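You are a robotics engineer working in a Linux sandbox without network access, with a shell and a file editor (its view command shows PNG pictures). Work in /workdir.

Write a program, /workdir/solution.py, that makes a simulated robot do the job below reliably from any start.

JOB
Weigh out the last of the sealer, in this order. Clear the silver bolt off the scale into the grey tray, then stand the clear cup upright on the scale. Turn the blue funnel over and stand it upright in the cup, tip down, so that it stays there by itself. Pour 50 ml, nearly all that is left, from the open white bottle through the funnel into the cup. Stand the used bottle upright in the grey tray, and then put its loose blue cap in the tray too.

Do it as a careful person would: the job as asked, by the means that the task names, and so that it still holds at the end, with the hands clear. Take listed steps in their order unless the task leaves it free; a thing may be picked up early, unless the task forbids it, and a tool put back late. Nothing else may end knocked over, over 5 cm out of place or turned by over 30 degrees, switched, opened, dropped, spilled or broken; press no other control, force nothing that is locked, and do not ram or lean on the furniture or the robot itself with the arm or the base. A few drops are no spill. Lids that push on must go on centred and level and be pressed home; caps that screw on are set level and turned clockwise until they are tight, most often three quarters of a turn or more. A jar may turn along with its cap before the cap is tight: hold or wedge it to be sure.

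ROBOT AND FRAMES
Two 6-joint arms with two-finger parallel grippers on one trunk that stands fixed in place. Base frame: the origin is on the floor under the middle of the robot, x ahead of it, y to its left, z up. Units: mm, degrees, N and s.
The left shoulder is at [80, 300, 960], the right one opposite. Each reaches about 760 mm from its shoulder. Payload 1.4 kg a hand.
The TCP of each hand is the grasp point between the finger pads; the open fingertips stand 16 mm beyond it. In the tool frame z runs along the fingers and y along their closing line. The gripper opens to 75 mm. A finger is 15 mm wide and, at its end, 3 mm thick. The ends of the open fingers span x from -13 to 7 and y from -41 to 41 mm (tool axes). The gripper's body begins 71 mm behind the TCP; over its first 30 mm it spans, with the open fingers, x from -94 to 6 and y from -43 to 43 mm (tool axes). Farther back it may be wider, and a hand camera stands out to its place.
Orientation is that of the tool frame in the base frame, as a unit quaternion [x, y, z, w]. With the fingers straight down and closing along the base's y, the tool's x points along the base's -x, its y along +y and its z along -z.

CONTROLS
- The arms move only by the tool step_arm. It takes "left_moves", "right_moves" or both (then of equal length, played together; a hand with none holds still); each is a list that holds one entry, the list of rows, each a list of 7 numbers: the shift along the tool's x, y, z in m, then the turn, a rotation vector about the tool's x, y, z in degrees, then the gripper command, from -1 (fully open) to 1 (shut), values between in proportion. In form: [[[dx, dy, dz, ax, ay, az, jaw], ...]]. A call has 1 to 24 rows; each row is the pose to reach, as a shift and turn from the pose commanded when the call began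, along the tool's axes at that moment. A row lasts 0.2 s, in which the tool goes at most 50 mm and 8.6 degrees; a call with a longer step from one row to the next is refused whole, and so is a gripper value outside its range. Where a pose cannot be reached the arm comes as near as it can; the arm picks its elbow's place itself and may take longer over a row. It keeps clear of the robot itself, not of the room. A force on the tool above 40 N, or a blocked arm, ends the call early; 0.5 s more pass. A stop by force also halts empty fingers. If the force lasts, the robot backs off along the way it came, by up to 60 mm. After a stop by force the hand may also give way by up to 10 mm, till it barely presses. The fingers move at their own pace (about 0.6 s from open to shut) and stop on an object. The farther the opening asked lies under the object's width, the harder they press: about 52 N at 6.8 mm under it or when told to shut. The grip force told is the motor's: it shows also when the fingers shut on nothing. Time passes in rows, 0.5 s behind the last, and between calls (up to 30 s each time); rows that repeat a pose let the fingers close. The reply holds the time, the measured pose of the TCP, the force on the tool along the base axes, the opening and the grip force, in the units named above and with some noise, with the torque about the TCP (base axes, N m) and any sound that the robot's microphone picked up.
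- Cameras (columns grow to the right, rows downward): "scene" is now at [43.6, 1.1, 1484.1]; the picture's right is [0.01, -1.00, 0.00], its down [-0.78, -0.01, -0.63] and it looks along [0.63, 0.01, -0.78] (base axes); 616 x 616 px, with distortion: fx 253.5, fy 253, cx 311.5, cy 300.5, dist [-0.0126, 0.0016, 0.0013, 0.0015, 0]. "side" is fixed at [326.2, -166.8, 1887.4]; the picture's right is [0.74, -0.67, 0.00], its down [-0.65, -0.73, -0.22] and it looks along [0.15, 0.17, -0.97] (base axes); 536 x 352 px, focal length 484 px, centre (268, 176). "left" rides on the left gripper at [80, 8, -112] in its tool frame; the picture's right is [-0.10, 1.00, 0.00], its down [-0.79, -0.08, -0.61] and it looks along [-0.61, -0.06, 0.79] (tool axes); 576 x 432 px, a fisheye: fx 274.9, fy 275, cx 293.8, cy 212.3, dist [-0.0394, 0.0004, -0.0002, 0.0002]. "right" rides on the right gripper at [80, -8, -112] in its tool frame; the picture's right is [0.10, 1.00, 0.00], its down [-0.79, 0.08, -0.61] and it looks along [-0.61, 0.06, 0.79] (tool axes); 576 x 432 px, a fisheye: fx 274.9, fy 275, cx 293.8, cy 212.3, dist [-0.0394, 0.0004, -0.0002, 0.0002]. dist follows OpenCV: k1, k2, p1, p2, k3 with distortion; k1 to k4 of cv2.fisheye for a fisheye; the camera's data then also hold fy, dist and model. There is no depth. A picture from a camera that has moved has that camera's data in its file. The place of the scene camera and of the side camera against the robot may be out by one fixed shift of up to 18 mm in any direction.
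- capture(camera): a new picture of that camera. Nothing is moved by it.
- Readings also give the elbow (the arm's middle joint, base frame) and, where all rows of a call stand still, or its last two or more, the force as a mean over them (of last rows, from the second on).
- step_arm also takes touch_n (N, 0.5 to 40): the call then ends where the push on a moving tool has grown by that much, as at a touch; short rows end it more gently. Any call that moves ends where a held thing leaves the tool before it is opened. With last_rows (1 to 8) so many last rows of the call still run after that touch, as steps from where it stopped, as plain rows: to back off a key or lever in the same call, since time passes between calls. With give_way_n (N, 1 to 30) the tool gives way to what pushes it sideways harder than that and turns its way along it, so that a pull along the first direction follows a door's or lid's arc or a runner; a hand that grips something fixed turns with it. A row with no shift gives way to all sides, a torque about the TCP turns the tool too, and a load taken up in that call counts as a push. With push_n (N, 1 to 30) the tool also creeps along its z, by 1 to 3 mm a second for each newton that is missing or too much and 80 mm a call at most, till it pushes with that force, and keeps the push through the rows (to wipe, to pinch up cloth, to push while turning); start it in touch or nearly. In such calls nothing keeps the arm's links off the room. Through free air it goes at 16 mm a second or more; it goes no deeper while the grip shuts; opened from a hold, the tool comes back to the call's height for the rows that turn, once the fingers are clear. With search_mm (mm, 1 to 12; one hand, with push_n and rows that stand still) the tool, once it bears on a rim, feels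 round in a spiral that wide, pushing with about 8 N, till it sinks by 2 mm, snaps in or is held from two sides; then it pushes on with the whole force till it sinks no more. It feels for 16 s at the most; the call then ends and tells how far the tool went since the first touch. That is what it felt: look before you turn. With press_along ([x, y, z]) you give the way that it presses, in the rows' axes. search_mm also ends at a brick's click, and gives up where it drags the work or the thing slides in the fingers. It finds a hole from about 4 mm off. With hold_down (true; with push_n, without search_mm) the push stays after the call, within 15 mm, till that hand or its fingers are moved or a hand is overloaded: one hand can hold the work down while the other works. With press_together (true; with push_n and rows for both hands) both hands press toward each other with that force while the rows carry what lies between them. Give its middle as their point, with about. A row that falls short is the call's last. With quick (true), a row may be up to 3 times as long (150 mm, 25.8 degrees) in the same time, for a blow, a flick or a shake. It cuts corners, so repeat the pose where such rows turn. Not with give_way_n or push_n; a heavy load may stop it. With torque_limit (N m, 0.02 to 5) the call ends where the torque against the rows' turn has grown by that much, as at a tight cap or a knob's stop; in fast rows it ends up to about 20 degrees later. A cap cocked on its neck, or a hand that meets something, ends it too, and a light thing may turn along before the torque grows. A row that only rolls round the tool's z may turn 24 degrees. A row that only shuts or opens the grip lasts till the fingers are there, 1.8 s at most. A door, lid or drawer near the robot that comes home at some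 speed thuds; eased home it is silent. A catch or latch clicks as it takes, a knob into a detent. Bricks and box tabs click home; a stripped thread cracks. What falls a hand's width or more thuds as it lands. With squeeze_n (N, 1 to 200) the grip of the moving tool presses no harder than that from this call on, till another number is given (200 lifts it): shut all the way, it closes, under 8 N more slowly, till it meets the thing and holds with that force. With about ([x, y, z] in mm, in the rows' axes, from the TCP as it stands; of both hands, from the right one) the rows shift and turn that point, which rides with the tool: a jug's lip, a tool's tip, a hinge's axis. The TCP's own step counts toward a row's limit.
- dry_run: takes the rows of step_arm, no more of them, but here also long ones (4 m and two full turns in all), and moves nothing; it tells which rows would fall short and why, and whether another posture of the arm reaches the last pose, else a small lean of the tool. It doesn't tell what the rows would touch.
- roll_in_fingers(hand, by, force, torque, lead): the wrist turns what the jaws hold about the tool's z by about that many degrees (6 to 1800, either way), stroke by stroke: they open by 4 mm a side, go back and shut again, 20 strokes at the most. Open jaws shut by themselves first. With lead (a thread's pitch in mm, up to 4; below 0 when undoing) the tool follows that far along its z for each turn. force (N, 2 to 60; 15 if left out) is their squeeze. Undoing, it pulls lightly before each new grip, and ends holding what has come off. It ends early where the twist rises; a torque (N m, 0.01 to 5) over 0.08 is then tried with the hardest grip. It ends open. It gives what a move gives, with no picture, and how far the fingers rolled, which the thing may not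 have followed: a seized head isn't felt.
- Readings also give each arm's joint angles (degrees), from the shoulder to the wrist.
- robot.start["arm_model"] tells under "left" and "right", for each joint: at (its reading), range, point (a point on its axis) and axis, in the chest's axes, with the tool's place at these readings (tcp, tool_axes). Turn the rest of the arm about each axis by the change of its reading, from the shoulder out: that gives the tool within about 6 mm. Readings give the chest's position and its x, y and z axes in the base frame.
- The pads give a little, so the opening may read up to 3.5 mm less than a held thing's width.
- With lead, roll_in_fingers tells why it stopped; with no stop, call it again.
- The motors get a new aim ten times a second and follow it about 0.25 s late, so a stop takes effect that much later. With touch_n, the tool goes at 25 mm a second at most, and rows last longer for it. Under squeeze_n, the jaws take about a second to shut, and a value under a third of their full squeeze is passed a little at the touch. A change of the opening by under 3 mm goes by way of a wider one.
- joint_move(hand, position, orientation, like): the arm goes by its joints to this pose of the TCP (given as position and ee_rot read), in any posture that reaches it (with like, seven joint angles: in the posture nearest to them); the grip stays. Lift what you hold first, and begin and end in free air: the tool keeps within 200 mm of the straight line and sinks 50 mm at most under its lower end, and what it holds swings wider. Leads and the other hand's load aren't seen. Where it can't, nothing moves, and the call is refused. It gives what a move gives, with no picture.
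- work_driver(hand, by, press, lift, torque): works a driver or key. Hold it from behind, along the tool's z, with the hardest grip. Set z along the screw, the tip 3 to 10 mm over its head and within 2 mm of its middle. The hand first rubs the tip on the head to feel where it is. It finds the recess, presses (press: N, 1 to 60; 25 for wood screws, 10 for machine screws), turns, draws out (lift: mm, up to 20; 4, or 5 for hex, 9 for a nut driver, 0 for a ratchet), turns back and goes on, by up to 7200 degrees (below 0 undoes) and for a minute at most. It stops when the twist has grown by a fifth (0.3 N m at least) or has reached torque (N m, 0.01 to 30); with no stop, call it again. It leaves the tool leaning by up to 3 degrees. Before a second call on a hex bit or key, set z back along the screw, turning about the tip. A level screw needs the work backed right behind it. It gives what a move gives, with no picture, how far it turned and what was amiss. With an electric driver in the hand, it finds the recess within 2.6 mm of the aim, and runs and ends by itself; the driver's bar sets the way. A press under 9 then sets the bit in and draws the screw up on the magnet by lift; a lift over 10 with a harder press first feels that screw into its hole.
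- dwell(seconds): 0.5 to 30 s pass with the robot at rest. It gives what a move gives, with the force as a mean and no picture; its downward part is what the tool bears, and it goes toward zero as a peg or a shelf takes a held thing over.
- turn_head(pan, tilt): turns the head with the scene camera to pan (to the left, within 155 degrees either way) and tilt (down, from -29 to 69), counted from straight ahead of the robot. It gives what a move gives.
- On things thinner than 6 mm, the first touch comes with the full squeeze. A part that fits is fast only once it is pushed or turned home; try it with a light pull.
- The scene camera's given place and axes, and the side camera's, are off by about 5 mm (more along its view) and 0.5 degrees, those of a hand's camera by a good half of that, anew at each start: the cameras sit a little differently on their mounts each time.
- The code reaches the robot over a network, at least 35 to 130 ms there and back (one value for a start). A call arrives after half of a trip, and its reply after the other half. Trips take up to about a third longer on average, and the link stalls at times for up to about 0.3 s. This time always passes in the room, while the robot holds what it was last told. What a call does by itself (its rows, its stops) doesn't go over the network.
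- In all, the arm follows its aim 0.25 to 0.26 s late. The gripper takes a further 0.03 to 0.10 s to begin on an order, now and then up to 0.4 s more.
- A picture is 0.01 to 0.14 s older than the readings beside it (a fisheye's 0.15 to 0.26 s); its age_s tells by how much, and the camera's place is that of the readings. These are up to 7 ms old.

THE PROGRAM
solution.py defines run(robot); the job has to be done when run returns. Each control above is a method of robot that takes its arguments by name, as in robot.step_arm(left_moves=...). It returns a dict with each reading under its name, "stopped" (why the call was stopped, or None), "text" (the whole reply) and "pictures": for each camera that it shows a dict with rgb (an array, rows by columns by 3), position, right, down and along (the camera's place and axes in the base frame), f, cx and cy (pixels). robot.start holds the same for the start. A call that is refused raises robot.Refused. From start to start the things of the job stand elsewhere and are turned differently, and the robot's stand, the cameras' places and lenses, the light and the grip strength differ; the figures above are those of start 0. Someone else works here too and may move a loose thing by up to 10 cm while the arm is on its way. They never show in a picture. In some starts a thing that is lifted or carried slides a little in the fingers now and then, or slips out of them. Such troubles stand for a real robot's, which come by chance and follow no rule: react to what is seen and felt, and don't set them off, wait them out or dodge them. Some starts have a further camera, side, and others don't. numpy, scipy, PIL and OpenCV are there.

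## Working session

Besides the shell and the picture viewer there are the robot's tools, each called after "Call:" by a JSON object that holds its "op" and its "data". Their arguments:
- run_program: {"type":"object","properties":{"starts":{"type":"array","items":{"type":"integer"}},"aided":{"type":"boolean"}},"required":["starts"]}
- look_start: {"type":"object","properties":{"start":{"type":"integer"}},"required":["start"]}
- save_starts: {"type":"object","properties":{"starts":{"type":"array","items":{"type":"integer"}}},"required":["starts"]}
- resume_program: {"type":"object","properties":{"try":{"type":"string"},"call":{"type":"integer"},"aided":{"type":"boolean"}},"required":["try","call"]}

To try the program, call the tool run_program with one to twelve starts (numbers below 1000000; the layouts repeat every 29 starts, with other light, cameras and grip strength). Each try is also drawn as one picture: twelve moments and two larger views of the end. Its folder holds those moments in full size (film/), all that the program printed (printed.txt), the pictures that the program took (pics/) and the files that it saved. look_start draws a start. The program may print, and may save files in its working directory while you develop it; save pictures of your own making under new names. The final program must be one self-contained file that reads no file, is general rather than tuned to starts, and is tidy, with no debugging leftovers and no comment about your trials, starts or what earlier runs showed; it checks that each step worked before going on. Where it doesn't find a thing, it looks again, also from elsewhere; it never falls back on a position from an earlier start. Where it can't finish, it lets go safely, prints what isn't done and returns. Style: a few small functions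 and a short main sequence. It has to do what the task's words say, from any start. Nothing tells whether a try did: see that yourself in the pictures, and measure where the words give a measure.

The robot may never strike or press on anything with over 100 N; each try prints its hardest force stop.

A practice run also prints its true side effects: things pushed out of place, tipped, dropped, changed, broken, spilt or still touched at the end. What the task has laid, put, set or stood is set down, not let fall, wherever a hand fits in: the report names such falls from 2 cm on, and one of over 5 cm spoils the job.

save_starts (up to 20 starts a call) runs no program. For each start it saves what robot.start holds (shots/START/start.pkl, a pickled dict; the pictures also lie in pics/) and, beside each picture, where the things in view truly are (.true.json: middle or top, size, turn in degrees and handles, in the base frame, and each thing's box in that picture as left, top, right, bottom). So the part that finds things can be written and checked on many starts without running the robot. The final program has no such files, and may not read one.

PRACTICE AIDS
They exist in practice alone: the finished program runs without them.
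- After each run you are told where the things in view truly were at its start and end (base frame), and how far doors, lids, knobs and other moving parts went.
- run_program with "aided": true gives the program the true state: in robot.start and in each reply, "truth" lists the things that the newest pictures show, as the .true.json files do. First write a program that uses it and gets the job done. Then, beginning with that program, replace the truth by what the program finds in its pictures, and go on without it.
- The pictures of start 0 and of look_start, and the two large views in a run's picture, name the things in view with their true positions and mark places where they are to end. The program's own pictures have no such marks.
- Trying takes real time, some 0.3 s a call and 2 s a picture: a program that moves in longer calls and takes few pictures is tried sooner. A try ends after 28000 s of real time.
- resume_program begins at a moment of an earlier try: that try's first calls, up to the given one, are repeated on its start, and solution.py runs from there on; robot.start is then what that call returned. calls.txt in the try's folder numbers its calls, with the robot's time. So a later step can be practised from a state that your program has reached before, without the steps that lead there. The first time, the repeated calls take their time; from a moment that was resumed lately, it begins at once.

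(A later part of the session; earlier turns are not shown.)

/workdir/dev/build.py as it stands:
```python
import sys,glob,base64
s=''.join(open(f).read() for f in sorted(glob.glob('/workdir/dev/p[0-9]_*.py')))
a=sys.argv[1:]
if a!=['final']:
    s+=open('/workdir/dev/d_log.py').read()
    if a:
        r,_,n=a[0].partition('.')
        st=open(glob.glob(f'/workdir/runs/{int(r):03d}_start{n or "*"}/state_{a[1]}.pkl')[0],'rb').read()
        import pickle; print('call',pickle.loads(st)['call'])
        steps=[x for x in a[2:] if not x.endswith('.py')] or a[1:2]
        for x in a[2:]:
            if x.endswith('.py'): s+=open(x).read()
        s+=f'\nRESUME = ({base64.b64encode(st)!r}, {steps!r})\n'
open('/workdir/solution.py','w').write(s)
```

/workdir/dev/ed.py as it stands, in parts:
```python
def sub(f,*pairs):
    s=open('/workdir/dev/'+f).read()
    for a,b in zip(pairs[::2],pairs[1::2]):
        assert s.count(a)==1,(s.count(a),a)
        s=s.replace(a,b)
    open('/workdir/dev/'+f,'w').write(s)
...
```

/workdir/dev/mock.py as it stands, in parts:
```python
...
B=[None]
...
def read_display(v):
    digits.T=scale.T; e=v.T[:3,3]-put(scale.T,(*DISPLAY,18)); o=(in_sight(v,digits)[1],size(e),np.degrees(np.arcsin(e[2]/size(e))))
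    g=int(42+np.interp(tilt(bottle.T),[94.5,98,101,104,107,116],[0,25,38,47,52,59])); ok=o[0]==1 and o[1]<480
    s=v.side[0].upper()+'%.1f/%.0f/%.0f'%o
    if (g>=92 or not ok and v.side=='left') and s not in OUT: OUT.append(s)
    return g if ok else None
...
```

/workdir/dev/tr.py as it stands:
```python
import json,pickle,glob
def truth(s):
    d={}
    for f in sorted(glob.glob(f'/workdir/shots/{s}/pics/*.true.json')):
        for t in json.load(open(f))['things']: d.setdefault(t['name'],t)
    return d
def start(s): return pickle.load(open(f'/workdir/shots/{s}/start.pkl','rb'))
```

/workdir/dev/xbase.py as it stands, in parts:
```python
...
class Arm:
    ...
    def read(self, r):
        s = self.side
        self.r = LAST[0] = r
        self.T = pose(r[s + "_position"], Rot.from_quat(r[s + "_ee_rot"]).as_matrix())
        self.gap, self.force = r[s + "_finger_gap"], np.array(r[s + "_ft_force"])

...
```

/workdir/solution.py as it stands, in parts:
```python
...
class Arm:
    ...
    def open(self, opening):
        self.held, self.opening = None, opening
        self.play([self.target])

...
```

```bash
cd /workdir/dev; cat p1_geometry.py p2_things.py; cat d_log.py
```

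```text
"""Weigh out 50 ml of sealer: clear the scale, set up cup and funnel, pour, tidy up.

Things are found by fitting their outlines to the edges in the pictures. Poses are 4 x 4 matrices; units are mm and
degrees.
"""
from collections import namedtuple
from contextlib import suppress
from functools import lru_cache
from itertools import product

import cv2
import numpy as np
from scipy.linalg import block_diag
from scipy.spatial import cKDTree
from scipy.spatial.transform import Rotation

BENCH = 800.0
UP = np.array([0.0, 0.0, 1.0])


class Trouble(Exception):
    """A step could not be done."""


# ---------------------------------------------------------------- poses and arm geometry

def turn(axis, degrees):
    c, s = np.cos(np.radians(degrees)), np.sin(np.radians(degrees))
    return np.array({"x": [[1, 0, 0], [0, c, -s], [0, s, c]], "y": [[c, 0, s], [0, 1, 0], [-s, 0, c]],
                     "z": [[c, -s, 0], [s, c, 0], [0, 0, 1]]}[axis])


def pose(place=(0, 0, 0), axes=np.eye(3)):
    T = np.eye(4)
    T[:3, :3], T[:3, 3] = axes, place
    return T


def inv(T):
    return pose(-T[:3, 3] @ T[:3, :3], T[:3, :3].T)


def put(T, points):
    return np.asarray(points, float) @ T[:3, :3].T + T[:3, 3]


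def moved(T, shift, spin=(0, 0, 0)):
    """T shifted, and turned about its own origin, along the base axes."""
    return pose(T[:3, 3] + shift, Rotation.from_rotvec(spin, degrees=True).as_matrix() @ T[:3, :3])


def between(A, B):
    """The shift and the spin that move A to B."""
    return B[:3, 3] - A[:3, 3], Rotation.from_matrix(B[:3, :3] @ A[:3, :3].T).as_rotvec(degrees=True)


def spread(mm, degrees):
    """Covariance of a pose that is uncertain by so much along and about the base axes."""
    return np.diag(np.r_[np.ones(3) * mm, np.ones(3) * degrees].clip(1e-3) ** 2)


def square(reach, step):
    """Level shifts on a grid."""
    return np.array(list(product(*[np.arange(-reach, reach + .1, step)] * 2, [0])))


def size(v):
    return np.linalg.norm(v, axis=-1)


def bearing(v):
    return np.degrees(np.arctan2(v[1], v[0]))


def tilt(T):
    return np.degrees(np.arccos(np.clip(T[2, 2], -1, 1)))


def aim(heading, pitch, roll=0.0):
    """Tool axes with the fingers toward heading and pitch degrees below level."""
    return turn("z", heading) @ turn("y", 90 + pitch) @ turn("z", roll)


UPPER_ARM, FOREARM, ELBOW_BEND, WRIST = 264.0, 252.3, 13.76, 74.0
WRIST_TO_TCP = np.array([44.0, 0.0, 166.5])
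LIMITS = np.array([[-140, -88, 33, -88, -88, -118], [140, 118, 175, 88, 88, 118]])
FRICTION = np.array([.25, .65, .42, .4, .35, .33])  # degrees by which a joint trails its command
SOFTNESS = np.array([0, .5, .6, 4.4, 5, 7]) / 1000  # degrees that it gives for a gram, for each mm that a degree lifts it


def forward(q):
    """Tool pose, wrist and elbow of an arm at joint angles q, from its shoulder."""
    swing = turn("z", q[0])
    elbow = swing @ ([20, 0, 0] + UPPER_ARM * turn("y", q[1]) @ UP)
    wrist = elbow + FOREARM * swing @ turn("y", q[1] + q[2] - ELBOW_BEND) @ UP
    link = swing @ turn("y", q[1] + q[2] + q[3])
    axes = link @ turn("x", q[4]) @ turn("z", q[5])
    return pose(wrist + WRIST * link @ UP + axes @ WRIST_TO_TCP, axes), wrist, elbow


def inverse(T, straightest=ELBOW_BEND):
    """Joint angles for tool pose T, or for the nearest pose that needs no straighter elbow."""
    w = put(T, -WRIST_TO_TCP)
    M = turn("z", -bearing(w)) @ T[:3, :3]
    pitch = (np.arctan2(M[0, 2], M[2, 2]) + 1) % (2 * np.pi) - 1
    out, up = size(w[:2]) - 20 - WRIST * np.sin(pitch), w[2] - WRIST * np.cos(pitch)
    bend = np.arccos(np.clip((out ** 2 + up ** 2 - UPPER_ARM ** 2 - FOREARM ** 2) / (2 * UPPER_ARM * FOREARM), -1, 1))
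    bend = max(bend, np.radians(straightest - ELBOW_BEND))
    lean = np.arctan2(out, up) - np.arctan2(FOREARM * np.sin(bend), UPPER_ARM + FOREARM * np.cos(bend))
    q = np.degrees([0, lean, bend, pitch - lean - bend, -np.arcsin(M[1, 2].clip(-1, 1)), np.arctan2(M[1, 0], M[1, 1])])
    return q + [bearing(w), 0, ELBOW_BEND, -ELBOW_BEND, 0, 0]


def loft(*sections):
    """Points on a solid that runs through rectangles (z, x from, x to, y from, y to)."""
    cuts = np.vstack([np.linspace(a, b, int(abs(a[0] - b[0]) / 17) + 2) for a, b in zip(sections, sections[1:])])
    return np.array([(x, y, z) for z, x0, x1, y0, y1 in cuts for x in np.linspace(x0, x1, int((x1 - x0) / 25) + 2)
                     for y in np.linspace(y0, y1, int((y1 - y0) / 25) + 2)])


FINGER = loft((15, -10, 7, 0, 3), (-15, -32, 7, 0, 6), (-50, -62, 7, 2, 24), (-68, -78, 7, 2, 24))
HAND_BODY = [loft((-66, -94, 7, -45, 45), (-101, -94, 7, -45, 45)), loft((-101, -76, -12, -32, 32), (-200, -76, -12, -32, 32)),
             loft((-112, -12, 70, -12, 12), (-128, -12, 70, -12, 12)), loft((-104, 70, 100, -18, 18), (-134, 70, 100, -18, 18))]


def hand_parts(gap):
    """Two fingers, gripper body, wrist, camera stalk and camera, as points in the tool frame."""
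    finger = FINGER + [0, gap / 2, 0]
    return [finger, finger * [1, -1, 1]] + HAND_BODY


# ---------------------------------------------------------------- shapes of the things

# Kinds of edge: weights of the steps in brightness and in blueness toward the inside; 1 if either sign will do.
BLUE, NOT_BLUE, DARK, FAINT, ANY = (-.03, .15, 0), (.03, -.15, 0), (-.3, 0, 0), (-.8, 0, 0), (.4, 0, 1)


def edge(corners, kind, step=4.0):
    """Rows of point, direction and kind along a line through corners that has the inside on its left."""
    corners = np.asarray(corners, float)
    run = np.r_[0, np.cumsum(size(np.diff(corners, axis=0)))]
    at = np.linspace(0, run[-1], int(run[-1] / step) + 2)
    at = (at[1:] + at[:-1]) / 2
    here, ahead = (np.array([np.interp(s, run, c) for c in corners.T]).T for s in (at, at + .01))
    return np.c_[here, (ahead - here) * 100, np.tile(kind, (len(at), 1))]


def ring(radius, height, kind, middle=(0, 0)):
    a = np.linspace(0, 2 * np.pi, 73)
    return edge(np.c_[middle[0] + radius * np.cos(a), middle[1] + radius * np.sin(a), height + 0 * a], kind)


def frame(width, length, radius, height, kind, middle=(0, 0)):
    corners = [(middle[0] + sx * (width / 2 - radius) + radius * np.cos(a),
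                middle[1] + sy * (length / 2 - radius) + radius * np.sin(a), height)
               for k, (sx, sy) in enumerate([(1, 1), (-1, 1), (-1, -1), (1, -1)])
               for a in np.radians(90 * k + np.linspace(0, 90, 7))]
    return edge(corners + corners[:1], kind, 7.0)


def facing(rows, eye):
    """How far eye lies on the outer side of each piece of a level edge."""
    return np.cross(eye - rows[:, :3], rows[:, 3:6])[:, 2]


class Thing:
    """A thing at pose T, with its origin under its middle and its z upward when it stands."""

    def __init__(self, name, height, marks):
        self.name, self.height, self.marks = name, height, list(marks)
        self.T, self.lost = None, True

    def outline(self, eye, T):
        """The edges that it would show at T to a camera at eye."""
        rows = np.vstack(self.marks + self.silhouette(put(inv(T), eye)))
        return np.c_[put(T, rows[:, :3]), rows[:, 3:6] @ T[:3, :3].T, rows[:, 6:]]

    def distance(self, points):
        """How far points lie outside it."""
        p = put(inv(self.T), points)
        beside, beyond = self.beside(p), np.maximum(-p[..., 2], p[..., 2] - self.height)
        return np.hypot(beside.clip(0), beyond.clip(0)) + np.maximum(beside, beyond).clip(None, 0)


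class Box(Thing):
    def __init__(self, name, extent, marks=(), hollow=False):
        super().__init__(name, extent[2], marks)
        self.half, self.hollow = np.array(extent[:2]) / 2, hollow

    def beside(self, p):
        d = (abs(p[..., :2]) - self.half).max(-1)
        return abs(d + 2) - 2 if self.hollow else d

    def silhouette(self, eye):
        if not self.hollow:
            return []
        foot, rim, brim = (frame(*(2 * self.half - inset), 8, z, kind)
                           for inset, z, kind in ((1, 0, DARK), (0, self.height, DARK), (2, self.height, ANY)))
        return [foot[facing(foot, eye) > 0], rim[facing(rim, eye) < 0], brim[facing(brim, eye) > 60]]


class Round(Thing):
    """A solid of revolution with a profile of (radius, height); bands are rings seen on its near side only."""

    def __init__(self, name, profile, kind, marks=(), bands=()):
        super().__init__(name, profile[-1][1], marks)
        self.profile = np.array([(0, 0), *profile, (0, self.height)], float)
        self.kind, self.bands = kind, bands
        self.rings = [ring(r, h, kind) for r, h in profile]
        self.skin = np.vstack([ring(self.radius(h), h, kind)[::3, :3] for h in np.linspace(0, self.height, 9)])

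    def radius(self, height):
        return np.interp(height, self.profile[1:-1, 1], self.profile[1:-1, 0])

    def beside(self, p):
        return size(p[..., :2]) - self.radius(p[..., 2])

    def silhouette(self, eye):
        rows = [b[facing(b, eye) > .2 * size(eye[:2])] for b in self.bands]
        (r, h), (dr, dh) = self.profile[:-1].T, np.diff(self.profile, axis=0).T
        level = dh * r + dr * (eye[2] - h)
        for i, rim in enumerate(self.rings):
            toward = rim[:, :2] @ eye[:2] / r[i + 1]
            below, above = dh[i] * toward > level[i], dh[i + 1] * toward > level[i + 1]
            if dr[i] * dh[i + 1] > dh[i] * dr[i + 1]:
                rows += [rim[above & ~below], rim[below & ~above] * np.repeat([1, -1, 1], 3)]
            if abs(level[i]) < dh[i] * size(eye[:2]):
                for sign in (1, -1):
                    a = np.arctan2(eye[1], eye[0]) + sign * np.arccos(level[i] / (dh[i] * size(eye[:2])))
                    rows.append(edge([(s * np.cos(a), s * np.sin(a), z) for s, z in self.profile[i:i + 2][::sign]], self.kind))
        return rows


DISPLAY, BUTTON, LOGO = (0, -85.6), (55, -86), frame(42, 7, 1, 18, ANY, (0, 92))
TAB = [(58, -10.5, 1), (72, -10.5, 1), (77, -5.5, 1), (77, 5.5, 1), (72, 10.5, 1), (58, 10.5, 1)]
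scale = Box("scale", (170, 220, 18), [frame(169, 219, 20, 18, ANY), frame(60, 23.5, 1, 18, ANY, DISPLAY), ring(9, 20, DARK, BUTTON)])
digits = Box("digits", (0, 0, 0), [frame(50, 19, 1, 18, ANY, DISPLAY)])
button = Round("button", [(9, 0), (9, 21)], DARK)
tray = Box("tray", (200, 150, 45), hollow=True)
bolt = Round("bolt", [(9.3, 0), (9.3, 7), (5, 7.1), (5, 58)], FAINT)
cup = Round("cup", [(25.5, 0), (33.8, 70)], FAINT)
cap = Round("cap", [(16.7, 0), (16.7, 16)], BLUE)
funnel = Round("funnel", [(57.3, 0), (57.3, 6.2), (8.2, 71), (5.2, 125)], BLUE, [edge(TAB, (*BLUE[:2], 1), 3.0)])
bottle = Round("bottle", [(30, 0), (33, 4), (33, 117), (14.5, 146), (14, 168)], ANY, [ring(12.3, 168, DARK)],
               [ring(33.2, 82.8, BLUE), ring(33.2, 95.9, NOT_BLUE), ring(16.5, 147.5, BLUE), ring(15, 152, NOT_BLUE)])

THINGS = [scale, tray, funnel, bottle, cap, cup, bolt]
GRAMS = {bolt: 42, cup: 12, funnel: 30, bottle: 82}
# The machines along the back of the bench and the drop in front of it, with their places from the scale.
KEEP_OUT = {Box("spindle", (400, 1600, 140)): (365, 0, 0), Box("clamp", (400, 40, 135)): (295, -347, 0),
            Box("mould", (400, 600, 260)): (390, -420, 0), Box("drop", (400, 1600, 0)): (-435, 0, -12)}
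FINGER_EDGE = np.array([(8, 54.7, -41.6), (8, 43.5, -14.6), (8, 38.8, 12.8), (8, 37.5, 12.8), (-6.5, 37.5, 14.6),
                        (-30, 38, -14.6), (-50.5, 39.3, -39.6)])
open_fingers = Box("fingers", (0, 0, 0), [edge(FINGER_EDGE, DARK, 2), edge(FINGER_EDGE[::-1] * [1, -1, 1], DARK, 2)])


def known():
    return [thing for thing in THINGS if thing.T is not None]


def middle(thing):
    return put(thing.T, UP * thing.height / 2)


def on_top(box, place, margin=0):
    return (abs(put(inv(box.T), place)[:2]) < box.half - margin).all()


def rests(thing, box):
    """Whether a thing is on the scale, or in the tray."""
    return isinstance(thing, Round) and on_top(box, middle(thing)) and put(thing.T, thing.skin)[:, 2].min() < BENCH + 30


def floor_at(place):
    """Height of what a thing at place would rest on."""
    return BENCH + max([0] + [z for box, z in ((scale, 18), (tray, 2.5)) if box.T is not None and on_top(box, place)])


def resting(thing, place, yaw):
    """Pose of a thing at rest at place: the bolt lies, the others stand."""
    T = pose((*place[:2], BENCH if thing in (scale, tray) else floor_at((*place[:2], BENCH))), turn("z", yaw))
    return T @ pose((-29, 0, 8.5), turn("y", 90)) if thing is bolt else T


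# ================================================================ development only
import pickle, traceback, time, base64, builtins
np.set_printoptions(precision=1, suppress=True, linewidth=200)
NAMES = {scale: 'kitchen scale', tray: 'scrap tray', funnel: 'funnel', bottle: 'laminate sealer bottle', cap: 'lid', cup: 'mixing cup', bolt: 'bolt'}
SPY = [None]; FITS = {}
LOUD = [False]
def trace(*a):
    with open('trace.txt', 'a') as f: builtins.print('[%d]' % (len(SPY[0].log) - 1 + SPY[0].first), *a, file=None if LOUD[0] else f)
def print(*a):
    trace(*a)
    if a[0] not in ('read', 'pour') and not LOUD[0]: builtins.print('[%d]' % (len(SPY[0].log) - 1 + SPY[0].first), *a)
class Spy:
    def __init__(s, robot):
        s.r, s.start, s.Refused, s.log, s.truth, s.first = robot, robot.start, robot.Refused, [('start', {}, dict(robot.start))], {}, 0
        s.all = {t['name']: t for t in robot.start.get('truth') or []}
    def __getattr__(s, name):
        def f(**k):
            try: r = getattr(s.r, name)(**k)
            except s.Refused as e:
                print('REFUSED', name, e); raise
            s.log.append((name, k, dict(r)))
            for t in r.get('truth') or []:
                o = s.all.get(t['name']); s.all[t['name']] = t
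                if o and t['name'] in NAMES.values() and abs(np.r_[np.subtract(o['centre'], t['centre']), o['tilt'] - t['tilt']]).max() > 1: trace('      true', t['name'], np.array(t['centre']), 'tilt', t['tilt'], 'yaw', t['yaw'])
            if name == 'capture': s.truth = {t['name']: t for t in r.get('truth') or []}
            if r.get('stopped'): print('STOP', r['stopped'])
            elif 'sound' in r.get('text', '') or 'heard' in r.get('text', ''): print('SOUND', [l for l in r['text'].splitlines() if 'sound' in l or 'heard' in l])
            return r
        return f
def OFFSET():
    t = SPY[0].all.get('kitchen scale'); return middle(scale) - t['centre'] if t and scale.T is not None else np.zeros(3)
_locate = locate
def locate(t, views, places):
    f = _locate(t, views, places); tt = SPY[0].all.get(NAMES[t])
    trace('locate', t.name, len(views), len(places), '%.2f' % f, tt and put(t.T, (10.5 * (t is funnel), 0, t.height / 2)) - tt['centre'] - OFFSET(), tt and t is bolt and round((bearing(t.T[:3, 2]) - tt['yaw'] + 90) % 360 - 90))
    return f
def overlay(v, k=1.5):
    im = cv2.resize(v.lens["rgb"], None, fx=k, fy=k, interpolation=cv2.INTER_CUBIC)
    for t in known():
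        rows, _ = in_sight(v, t)
        if not len(rows): continue
        uv, n, off, w = nearest_edges(v, rows, 1.3)
        for u, x in zip((uv + .5) * k - .5, w): cv2.circle(im, tuple(np.round(u).astype(int)), 1, (0, 200, 0) if x > .4 else (255, 0, 0), -1)
    return im
def report(view, tag, n):
    cv2.imwrite('ov_%03d.jpg' % n, overlay(view)[:, :, ::-1])
    out = []; FITS[n] = (view.T, np.packbits(view.open), {t.name: t.T for t in known()})
    for t in known():
        f, sh = support([view], t); tt = SPY[0].truth.get(NAMES[t])
        if sh > .1: out.append('%s %.2f/%.1f' % (t.name[:3], f, sh) + (' (%.0f %.0f %.0f)' % tuple(put(t.T, (10.5 * (t is funnel), 0, t.height / 2)) - tt['centre'] - OFFSET()) + (' t%.0f/%.0f' % (tilt(t.T), tt['tilt']) if t is not bolt and (tt['tilt'] or tilt(t.T) > .5) else '') if tt else ''))
    trace(tag, '; '.join(out))
_look = Bench.look
def look_(self, arm, *a, **k):
    LAST[:] = []
    try: return _look(self, arm, *a, **k)
    finally:
        if LAST: report(LAST[0], 'look %s err %s %s gap %.1f' % (arm.side[0], *between(arm.reading, arm.T), arm.gap), LAST[1])
LAST = []; _unveil = Arm.unveil
def unveil_(s, view): LAST[:] = view, len(SPY[0].log) - 1 + SPY[0].first; return _unveil(s, view)
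Arm.unveil = unveil_
_settle = Arm.settle
def settle_(s, T, *a):
    n = len(SPY[0].log); _settle(s, T, *a); trace('settle', a, len(SPY[0].log) - n, *between(T, s.T))
Arm.settle = settle_
_follow = Arm.follow
def follow_(s, P, *a): _follow(s, P, *a); trace('moved', *between(P[-1], s.T))
Arm.follow = follow_
Bench.look = look_
def dump_state(bench, name):
    st = dict(things={t.name: t.T for t in [*THINGS, *KEEP_OUT]}, lost={t.name: t.lost for t in THINGS}, plan={t.name: p for t, p in TRAY_PLAN.items()}, bench={k: v for k, v in vars(bench).items() if k not in ('robot', 'left', 'right', 'arms', 'begun')},
              arms=[{k: (v.name if isinstance(v, Thing) else v) for k, v in vars(a).items() if k not in ('robot', 'other')} for a in bench.arms], call=len(SPY[0].log) - 1 + SPY[0].first, step=name)
    pickle.dump(st, open('state_%s.pkl' % name, 'wb')); pickle.dump(st, open('state_%d.pkl' % st['call'], 'wb'))
    trace('==', name, 'cpu %.0f' % time.process_time())
def load_state(robot, st):
    bench = Bench.__new__(Bench); bench.robot = robot; vars(bench).update(st['bench'], begun=[])
    bench.arms = bench.left, bench.right = Arm.__new__(Arm), Arm.__new__(Arm)
    by = {t.name: t for t in [*THINGS, *KEEP_OUT]}
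    for n, T in st['things'].items():
        if n in by: by[n].T = T
    for n, l in st['lost'].items(): by[n].lost = l
    TRAY_PLAN.update({by[n]: p for n, p in st['plan'].items()})
    for a, o, d in zip(bench.arms, bench.arms[::-1], st['arms']):
        vars(a).update(d); a.robot, a.other, a.held = robot, o, by.get(d['held'])
    return bench
def spied(f):
    def g(bench, *a, **k):
        dump_state(bench, f.__name__); return f(bench, *a, **k)
    g.__name__, g.__doc__ = f.__name__, f.__doc__
    return g
for _n in 'clear_bolt stand_cup stand_funnel seat_funnel pour stow_bottle stow_cap'.split():
    if _n in globals(): globals()[_n] = spied(globals()[_n])
_run = run
RESUME = None
def run(robot):
    spy = SPY[0] = Spy(robot)
    try:
        if RESUME:
            st = pickle.loads(base64.b64decode(RESUME[0])); spy.first = st['call']; bench = load_state(spy, st)
            for n in RESUME[1]: globals()[n](bench)
        else: _run(spy)
    except Exception: builtins.print(traceback.format_exc())
    finally:
        for _, _, r in spy.log:
            for p in (r.get('pictures') or {}).values():
                if isinstance(p['rgb'], np.ndarray) and p['rgb'].ndim == 3: p['rgb'] = cv2.imencode('.png', p['rgb'])[1]
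        pickle.dump(spy.log, open('log.pkl', 'wb')); pickle.dump((spy.first, FITS), open('fits.pkl', 'wb'))
        print('end cpu %.0f' % time.process_time())
```

```bash
cd /workdir/dev; cat p3_vision.py; cat mk.sh ed.py
```

```text
# ---------------------------------------------------------------- fitting outlines to pictures

class View:
    """A picture, with its camera at pose T (x right, y down, z ahead)."""

    def __init__(self, picture):
        self.lens, self.rgb = picture, picture["rgb"].astype(np.float32)
        axes = Rotation.from_matrix(np.array([picture["right"], picture["down"], picture["along"]]).T)
        self.T = pose(picture["position"], axes.as_matrix())
        red, green, blue = np.moveaxis(self.rgb * 200 / np.percentile(self.rgb[::4, ::4], 85, axis=(0, 1)).clip(1), 2, 0)
        self.tones = np.dstack([(red + green + blue) / 3, blue - red]).astype(np.float32)
        self.sharp, self.soft = (np.dstack(np.gradient(cv2.GaussianBlur(self.tones, (0, 0), s), axis=(1, 0))) * k
                                 for s, k in ((.9, 1), (1.8, 1.6)))
        v, u = np.indices(self.rgb.shape[:2])
        self.open = np.pad(np.hypot(u - picture["cx"], v - picture["cy"])[3:-3, 3:-3] < 289, 3).astype(np.uint8)
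        self.glare = cv2.erode((self.rgb.min(2) > 245).astype(np.uint8), np.ones((5, 5)))

    def pixels(self, points, T=None):
        c = self.lens
        x, y, z = np.moveaxis(put(inv(self.T if T is None else T), points), -1, 0)
        if c["model"] == "fisheye":
            r = np.hypot(x, y) + 1e-9
            angle = np.arctan2(r, z)
            k = angle * np.polyval([*c["dist"][::-1], 1], np.minimum(angle ** 2, 3)) / r
            x, y = x * k, y * k
        else:
            k1, k2, p1, p2, _ = c["dist"]
            x, y = (x / z.clip(1)).clip(-3, 3), (y / z.clip(1)).clip(-3, 3)
            r = x * x + y * y
            k = 1 + k1 * r + k2 * r * r + 2 * p1 * y + 2 * p2 * x
            x, y = x * k + p2 * r, y * k + p1 * r
        return np.stack([c["cx"] + c["f"] * x, c["cy"] + c["fy"] * y], -1) - .5

    def cover(self, image, points):
        """Blank the part of an image that a convex solid covers."""
        if (put(inv(self.T), points)[:, 2] > -30).all():
            hull = cv2.convexHull(self.pixels(points).round().astype(np.int32))
            cv2.fillConvexPoly(image, hull, 0)
            cv2.polylines(image, [hull], True, 0, 5)

    def trace(self, rows):
        """Pixels of outline rows and their normals toward the inside."""
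        uv = self.pixels(rows[:, :3])
        du, dv = (self.pixels(rows[:, :3] + rows[:, 3:6]) - uv).T
        return uv, np.c_[dv, -du] / (np.hypot(du, dv)[:, None] + 1e-9)

    def edges(self, slopes, uv, normals, rows):
        """At pixels uv (any number for each row): the step across the outline, and how well it fits (-1 to 1)."""
        g = sample(slopes, uv)
        gu, gv = g[..., 0] * rows[:, 6] + g[..., 1] * rows[:, 7], g[..., 2] * rows[:, 6] + g[..., 3] * rows[:, 7]
        across, along = gu * normals[:, 0] + gv * normals[:, 1], gu * normals[:, 1] - gv * normals[:, 0]
        across = np.where(rows[:, 8] > 0, abs(across), across)
        return across, (across.clip(0) ** 2 - along ** 2 * (.5 + rows[:, 8] / 2)) / (gu ** 2 + gv ** 2 + 1) * sample(self.open, uv)


def sample(image, uv):
    return cv2.remap(image, uv.astype(np.float32), None, cv2.INTER_LINEAR)


def in_sight(view, thing):
    """The rows of a thing's outline that are in the picture and hidden by nothing, and their share of all."""
    rows = thing.outline(view.T[:3, 3], thing.T)
    uv = view.pixels(rows[None, :, :3])
    seen = (sample(view.open, uv) > sample(view.glare, uv) * (thing is cup))[0]
    back = view.T[:3, 3] - rows[:, :3]
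    far = size(back)
    for other in set(known()) - {bolt} - ({thing} & {tray, cup}):
        nearest = ((middle(other) - rows[:, :3]) * back).sum(1) / far
        along = (nearest + np.linspace(-100, 100, 67 if other is tray else 23)[:, None]).clip(8, far)
        seen &= other.distance(rows[:, :3] + (along / far)[..., None] * back).min(0) > (-3 if other is thing else 0)
    return rows[seen], seen.mean()


def nearest_edges(view, rows, reach):
    """For each row: its pixel, its normal, how far along that the likeliest edge lies, and that edge's weight."""
    uv, normals = view.trace(rows)
    s = np.arange(-np.ceil(2.5 * reach), np.ceil(2.5 * reach) + .1, .5)
    step, fit = view.edges(view.sharp, uv + s[:, None, None] * normals, normals, rows)
    peaks = (step[1:-1] > step[:-2]) & (step[1:-1] >= step[2:])
    weight = peaks * fit[1:-1].clip(0) * np.exp(-.5 * (s[1:-1, None] / reach) ** 2)
    k, i = (weight * step[1:-1].clip(0) ** .2).argmax(0), np.arange(len(rows))
    a, b, c = step[(k - 1).clip(0), i], step[k + 1, i], step[(k + 3).clip(0, len(s) - 1), i]
    return uv, normals, s[k + 1] + .5 * np.clip((a - c) / np.minimum(a - 2 * b + c, -1e-6), -1, 1), weight[k, i]


def adjust(views, things, free, reaches=(4, 3, 2, 2, 1.5, 1, 1), expected=()):
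    """Move the views and things in free, each with its covariance, till the outlines lie on edges.

    Returns the covariance that each is left with.
    """
    expected = {**{x: x.T for x in free}, **dict(expected)}
    stiff = block_diag(*map(np.linalg.inv, free.values()))
    for reach in reaches:
        A, b = stiff.copy(), stiff @ np.concatenate([np.r_[between(x.T, expected[x])] for x in free])
        for view, thing in product(views, things):
            rows, _ = in_sight(view, thing)
            if not len(rows):
                continue
            uv, normals, off, weight = nearest_edges(view, rows, reach)
            push = np.stack([((view.pixels(rows[:, :3] + .1 * e) - uv) * normals).sum(1) * 10 for e in np.eye(3)], 1)
            J = np.hstack([((x is thing) - (x is view)) * np.c_[push, np.radians(np.cross(rows[:, :3] - x.T[:3, 3], push))]
                           for x in free])
            weight *= size(np.diff(uv, axis=0, append=uv[:1])).clip(0, 4) / (16 * reach ** 2)
            A += J.T * weight @ J
            b += J.T * weight @ off
        for x, change in zip(free, np.linalg.solve(A, b).reshape(-1, 2, 3)):
            x.T = moved(x.T, *change)
    return {x: np.linalg.inv(A)[6 * k:6 * k + 6, 6 * k:6 * k + 6] for k, x in enumerate(free)}


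def align(view, things, doubt):
    """Find the pose of a camera, known up to the covariance doubt, by trying many and closing in on the best."""
    rows = np.vstack([in_sight(view, thing)[0] for thing in things])
    if len(rows) < 30:
        return
    worth, rows, guess = len(rows) / 4, rows[::len(rows) // 150 + 1], view.T
    uv, normals = view.trace(rows)
    root, chance = np.linalg.cholesky(doubt).T, np.random.default_rng(0)
    flow = np.array([view.pixels(rows[:, :3], moved(guess, *change.reshape(2, 3) / 4)) - uv for change in root]) * 4
    kept = np.zeros((100, 6))
    for scatter, each in ((1.4, int(np.clip(flow.var() * 5, 20, 300))), (.4, 40), (.15, 20), (.06, 10)):
        tried = (kept + scatter * chance.normal(size=(each, 100, 6))).reshape(-1, 6)
        fit = view.edges(view.soft, uv + np.tensordot(tried, flow, 1), normals, rows)[1].mean(1)
        kept = tried[np.argsort((tried ** 2).sum(1) / 2 - worth * fit)[:100]]
    view.T = moved(guess, *(kept[0] @ root).reshape(2, 3))
    adjust([view], things, {view: doubt}, (4, 3, 2, 1.5), {view: guess})


def support(views, thing):
    """How well pictures bear out the visible outline of a thing (0 to 1), and how much of it they show in all."""
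    fit = shown = 1e-9
    for view in views:
        rows, share = in_sight(view, thing)
        if share:
            fit, shown = fit + share * nearest_edges(view, rows, 1.3)[3].mean(), shown + share
    return fit / shown, shown


def scan(view, thing, poses, shifts):
    """The likeliest few poses of a thing among poses with shifts."""
    found = []
    for T in poses:
        rows = thing.outline(view.T[:3, 3], T)
        rows = rows[::len(rows) // 60 + 1]
        fit = view.edges(view.soft, view.pixels(rows[:, :3] + shifts[:, None]), view.trace(rows)[1], rows)[1].mean(1)
        found.append((fit.max(), moved(T, shifts[fit.argmax()])))
    return [T for _, T in sorted(found, key=lambda x: -x[0])[:5]]


SLIDING = spread((10, 10, 0), (0, 0, 15))


def best_fit(views, thing, poses, doubt=SLIDING):
    """Fit a thing from each of poses, leave it at the best, and tell how well that is borne out."""
    tried = []
    for thing.T in poses:
        adjust(views, [thing], {thing: doubt}, (4, 3, 2, 1.5, 1))
        fit, shown = support(views, thing)
        tried.append((fit * min(shown / .5, 1), thing.T))
    fit, thing.T = max(tried, key=lambda x: x[0])
    return fit


# ---------------------------------------------------------------- the bolt, too shiny to have a clear outline

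CLOSE_UP = 230


def detail(view, distance):
    """A map of the picture: up to 1 where it has fine detail, down to -1 where it is calm, 0 at the other things."""
    tone = 200 * np.log(view.tones[..., 0] + 60)
    fine = abs(cv2.GaussianBlur(tone, (0, 0), .7) - cv2.GaussianBlur(tone, (0, 0), 1.8))
    fine = cv2.GaussianBlur(fine, (0, 0), 1.3 * max(1, CLOSE_UP / distance))
    grain = 3 * np.percentile(fine[view.open > 0], 35) + .6
    image = ((fine ** 2 - grain ** 2) / (fine ** 2 + grain ** 2) * view.open).astype(np.float32)
    for thing in set(known()) - {bolt}:
        if isinstance(thing, Round):
            solids = [np.vstack([thing.skin] + [rows[:, :3] for rows in thing.marks])]
        else:
            foot, top = (frame(*2 * thing.half, 14, z, ANY) for z in (0, thing.height))
            rows = np.vstack([top, foot[facing(foot, put(inv(thing.T), view.T[:3, 3])) > 0]])
            solids = [[row[:3] - 4 * row[3:6], row[:3] + 4 * row[3:6]] for row in rows]
            solids += [rows[:, :3] for rows in (*scale.marks[1:], LOGO) if thing is scale]
        for solid in solids:
            view.cover(image, put(thing.T, solid))
    return image


def bolt_probes(view, T):
    """Points on the outline of the bolt at T, and around it and its mirror image: nine along each side and each end."""
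    ray, axis = view.T[:3, 3] - put(T, UP * 29), T[:3, 2]
    pixel, ray = max(size(ray), CLOSE_UP) / view.lens["f"], ray / size(ray)
    broadside, end_on = size(np.cross(ray, axis)), abs(ray @ axis)
    side = np.cross(ray, axis) / broadside
    rim = [(z * axis, way, np.interp((z - 7) * broadside, (4 * end_on, 9 * end_on + 3), (9, 5)))
           for way in (side, -side) for z in np.linspace(3, 56, 9)]
    rim += [(z * axis + w * radius * side, sign * np.cross(side, ray), radius * end_on * np.sqrt(1 - w * w))
            for z, sign, radius in ((57, 1, 4), (0, -1, 8.5)) for w in np.linspace(-.8, .8, 9)]
    return T[:3, 3] + [point + (radius + beyond * pixel) * way + UP * sunk * min(way[2], 0)
                       for beyond, sunk in ((-1, 0), (7, 12)) for point, way, radius in rim]


def fit_bolt(views, places):
    """Leave the bolt at its likeliest pose near any of places, and tell how clearly the best picture shows it."""
    images = [detail(view, size(view.T[:3, 3] - [*np.mean(places, 0), BENCH + 20])) for view in views]

    def likeliest(place, yaw, shifts):
        T, fits = resting(bolt, place, yaw), []
        for view, image in zip(views, images):
            on, around = sample(image, view.pixels(bolt_probes(view, T) + shifts[:, None])).reshape(-1, 2, 4, 9).swapaxes(0, 1)
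            contrast = (on - around - .3 * abs(on + around)).mean(2)
            fits.append(contrast @ (.12, .12, .08, .08) + .1 * contrast[:, :2].min(1))
        middles = put(T, UP * 29) + shifts
        total = np.dot([250 / size(view.T[:3, 3] - T[:3, 3]) for view in views], fits)
        total += 0 if bolt.lost else .06 * np.exp(-size(middles - middle(bolt)) / 10)
        total -= np.any([box.distance(middles) < 25 for box in KEEP_OUT], 0)
        return total.max(), middles[total.argmax()], yaw, np.max(fits, 0)[total.argmax()]

    rough = sorted((likeliest(place, yaw, square(24, 4)) for place in places for yaw in range(0, 360, 15)), key=lambda x: -x[0])
    _, place, yaw, fit = max((likeliest(place, yaw + by, square(5, 1)) for _, place, yaw, _ in rough[:5]
                              for by in range(-9, 10, 3)), key=lambda x: x[0])
    bolt.T = resting(bolt, place, yaw)
    return fit


# ---------------------------------------------------------------- reading the scale

# The digits, the g and the minus of the scale's display, each as one stroke through points xy of a 10 by 10 grid.
SIGNS = ["40 11 13 05 28 39 59 88 96 93 81 50 30", "10 90 50 59 49 17", "17 18 49 59 88 87 85 22 00 90",
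         "17 18 39 69 98 74 45 84 92 81 60 40 11 02", "70 89 79 03 02 92", "99 29 05 35 75 94 91 50 30 11 01",
         "88 69 49 28 17 03 21 40 60 81 93 94 65 35 13", "09 99 54 30",
         "45 16 18 39 69 88 96 55 24 02 11 40 60 91 93 84 55", "11 30 50 81 94 96 88 69 39 28 06 15 24 64 85",
         "11 20 70 91 93 99 59 29 18 06 14 33 63 95", "53 93"]


def strokes(image):
    """An image with its shading and glare evened out."""
    fine = image - cv2.GaussianBlur(image, (0, 0), 6)
    return fine / np.sqrt(cv2.GaussianBlur(fine ** 2, (0, 0), 18) + .02 * fine.var() + 1e-9)


@lru_cache(None)
def display_image(grams, blur):
    """What the display shows for a weight, at 3 pixels to the mm."""
    number = [("0123456789g-".index(sign), 12.1 * k, 0) for k, sign in enumerate(str(grams))]
    image = np.zeros((252, 648), np.float32)
    for sign, x, y in number + [(10, 12.1 * len(number) + 6.4, -4.2)]:
        stroke = np.array([list(point) for point in SIGNS[sign].split()], float) * (.94, 1.49) + (x, y)
        stroke = (stroke - (6.05 * len(number) + 7.4 + 2.4 * (grams < 0), 4.6)) * (.93 if grams > 99 else 1)
        cv2.polylines(image, [(stroke * (12, -12) + (324, 126)).round().astype(np.int32)], False, -1, 28)
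    return strokes(cv2.GaussianBlur(cv2.resize(image, None, None, .25, .25, cv2.INTER_AREA), (0, 0), blur))


def read_display(view):
    """The weight that the scale shows in a picture, or None where that is not legible."""
    digits.T = scale.T
    if in_sight(view, digits)[1] < 1:
        return None
    y, x = np.mgrid[14:-14:-1 / 3, -31:31:1 / 3]
    uv = view.pixels(put(scale.T, np.dstack([x, y, 0 * x]) + (*DISPLAY, scale.height)))
    patch = strokes(cv2.remap(view.tones[..., 0], uv.astype(np.float32), None, cv2.INTER_CUBIC))
    *_, (rival, _), (fit, grams) = sorted((max(cv2.matchTemplate(patch, display_image(grams, blur), cv2.TM_CCOEFF_NORMED).max()
                                               for blur in (2.2, 3.2, 4.5)), grams) for grams in range(-30, 130))
    print("read", grams, round(float(fit), 3), round(float(fit - rival), 3))
    return grams if fit > max(.74, rival + .008) else None
export OMP_NUM_THREADS=1
timeout 1500 python3 mock.py "range(0,29,2)" > o1 2>&1 &
timeout 1500 python3 mock.py "range(1,29,2)" > o2 2>&1; wait
cat o1 o2 | sed -E 's/ l:cup.*r:bottle/ r:bottle/; s/ R[01]\.[0-9].* poured//' | sort -n
def sub(f,*pairs):
    s=open('/workdir/dev/'+f).read()
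    for a,b in zip(pairs[::2],pairs[1::2]):
        assert s.count(a)==1,(s.count(a),a)
        s=s.replace(a,b)
    open('/workdir/dev/'+f,'w').write(s)
def swap(f,start,end,new):
    s=open('/workdir/dev/'+f).read()
    assert s.count(start)==1,start
    i=s.index(start); j=s.index(end,i+1) if end else len(s)
    open('/workdir/dev/'+f,'w').write(s[:i]+new+s[j:])
```

```bash
cd /workdir/dev; python3 - <<'E'
from ed import *
sub('mock.py',"[0,25,38,47,52,59])); ok","[0,25,38,47,52,59])); g=B[0].robot.g=max(g,getattr(B[0].robot,'g',0)); ok")
E
export OMP_NUM_THREADS=1
(timeout 500 python3 mock.py "[18,10,2,12,26]" > o1 2>&1 &  timeout 500 python3 mock.py "[7,8,17,22,11]" > o2 2>&1; wait); cat o1 o2
```

```text
18 l:bolt p48 w13 r16 s21 -> r14 s47; r:bolt p42 w13 r16 s18 -> r9 s26[-12.  40.]9 tray-f2; l:cup p50 w61 r51 s48 -> r42 s30; l:funnel p40 w12 r60 s64 r:funnel p12 w7 r23 s48 -> r22 s47; -> r25 s27; r:bottle p22 w64 r51 s21 pour 80 70 26 13 L1.0/365/42 poured 50 -> r7 s62[-40. -26.]7 tray-cam,12 tray-load; r:cap p58 w32 r20 s55 -> r10 s47[53.  3.]10 tray-f1,15 bottle-body,15 tray-f2; 169 776 25s
10 r:bolt p42 w13 r17 s25 -> r3 s22[-25. -38.]3 tray-cam,9 tray-f1; l:cup p55 w61 r51 s45 -> r42 s28; l:funnel p40 w12 r60 s64 r:funnel p12 w7 r24 s47 -> r23 s47; -> r25 s50; r:bottle p27 w64 r56 s31 pour 90 60 29 15 poured 49 -> r13 s64[-40.  27.]12 tray-load,13 tray-cam; r:cap p58 w32 r20 s65 -> r10 s58[54.  2.]10 tray-f2,14 tray-f1; 151 681 27s
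2 r:bolt p42 w13 r11 s13 -> r12 s24[  2. -15.]12 tray-f2,13 tray-f1; l:cup p45 w61 r50 s45 -> r42 s31; l:funnel p40 w12 r60 s63 r:funnel p11 w7 r24 s48 -> r23 s47; -> r25 s40; r:bottle p17 w64 r29 s21 pour 70 60 37 19 poured 49 -> r24 s52[ 53. -26.]11 tray-load,15 bolt-load; r:cap p50 w32 r21 s66 -> r7 s35[-52. -15.]7 tray-f1,12 tray-body; 152 692 24s
12 r:bolt p42 w13 r17 s29 -> r9 s31[  1. -27.]9 tray-f1; l:cup p45 w61 r50 s45 -> r42 s31; l:funnel p40 w12 r60 s63 r:funnel p11 w7 r24 s48 -> r23 s47; -> r25 s40; r:bottle p17 w64 r29 s25 pour 70 60 38 20 poured 49 -> r12 s58[-51.  26.]11 tray-load,12 tray-cam,15 bolt-load; r:cap p50 w32 r21 s67 -> r10 s30[54. -2.]10 tray-f2; 152 696 22s
26 l:bolt p48 w13 r16 s15 -> r14 s58; r:bolt p42 w13 r14 s8 -> r2 s54[53. 40.]2 tray-f2,10 tray-load; l:cup p55 w61 r51 s45 -> r42 s28; l:funnel p40 w12 r60 s64 r:funnel p12 w7 r24 s47 -> r23 s47; -> r25 s50; r:bottle p22 w64 r51 s23 pour 80 60 32 19 L1.0/365/42 poured 50 -> r20 s63[-13.  27.]11 bolt-load,12 tray-load,14 clamp-load; r:cap p50 w32 r21 s55 -> r1 s70[ 55. -12.]1 tray-f2,8 tray-f1,10 bottle-body,11 bolt-f2; 174 798 32s
7 l:bolt p60 w13 r16 s40 -> r14 s44; r:bolt p42 w13 r17 s18 -> r1 s42[12. -0.]1 tray-body,3 tray-f2; l:cup p55 w61 r51 s42 -> r42 s40; l:funnel p40 w12 r60 s63 r:funnel p12 w7 r23 s48 -> r22 s47; -> r24 s33; r:bottle p17 w64 r28 s41 pour 80 55 41 17 L1.0/365/42 poured 50 -> r14 s57[ 51. -26.]10 bolt-load,12 tray-load,14 tray-cam; r:cap p50 w32 r21 s64 -> r2 s50[-41.  28.]2 tray-f1,6 tray-f2,12 tray-body,14 clamp-body; 177 800 34s
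8 r:bolt p42 w13 r10 s20 -> r4 s52[ 12. -40.]4 tray-cam,10 tray-load,12 tray-f2,13 tray-stalk; l:cup p55 w61 r51 s45 -> r42 s28; l:funnel p40 w12 r60 s64 r:funnel p12 w7 r24 s47 -> r23 s47; -> r25 s50; r:bottle p27 w64 r60 s24 pour 90 60 29 15 poured 49 -> r13 s67[40. 25.]13 tray-load,13 tray-cam; r:cap p58 w32 r20 s65 -> r7 s62[-55.  -0.]7 tray-f1; 151 679 25s
17 r:bolt p42 w13 r16 s19 -> r2 s26[-12.   1.]2 tray-body,3 tray-f2; l:cup p40 w61 r37 s44 -> r30 s28; l:funnel p40 w12 r60 s61 r:funnel p11 w7 r23 s48 -> r21 s47; -> r25 s46; r:bottle p17 w64 r29 s22 pour 80 55 39 20 L1.0/365/42 poured 50 -> r13 s50[-51.  27.]9 bolt-load,11 tray-load,13 tray-cam; r:cap p50 w32 r21 s59 -> r11 s28[ 41. -15.]11 tray-f2,13 tray-body; 153 698 20s
22 r:bolt p42 w13 r9 s11 -> r9 s33[-15. -26.]9 tray-cam; l:cup p55 w61 r51 s45 -> r42 s28; l:funnel p40 w12 r60 s64 r:funnel p12 w7 r24 s47 -> r23 s47; -> r25 s51; r:bottle p17 w64 r29 s23 pour 70 55 40 12 L1.0/365/42 poured 50 -> r18 s52[ 51. -26.]11 tray-load; r:cap p66 w32 r20 s66 -> r9 s35[-41.  41.]9 tray-f2,10 tray-f1,14 tray-load,14 bottle-body; 149 689 26s
11 r:bolt p42 w13 r13 s37 -> r4 s44[-1. 27.]4 tray-f1,9 tray-f2,14 tray-load,15 clamp-body; l:cup p50 w61 r51 s44 -> r42 s25; l:funnel p40 w12 r60 s66 r:funnel p12 w7 r24 s48 -> r24 s47; -> r19 s55; r:bottle p17 w64 r29 s25 pour 70 55 39 23 L1.0/396/38 poured 50 -> r25 s46[-53.  26.]11 tray-load; r:cap p66 w32 r20 s67 -> r8 s29[51. 28.]8 tray-f1; 150 693 31s
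```

```bash
cd /workdir/dev; mkdir -p old4; cp p[0-9]_*.py old4/; python3 build.py; python3 -c "import ast;ast.parse(open('/workdir/solution.py').read())"
```

```text
(no output)
```

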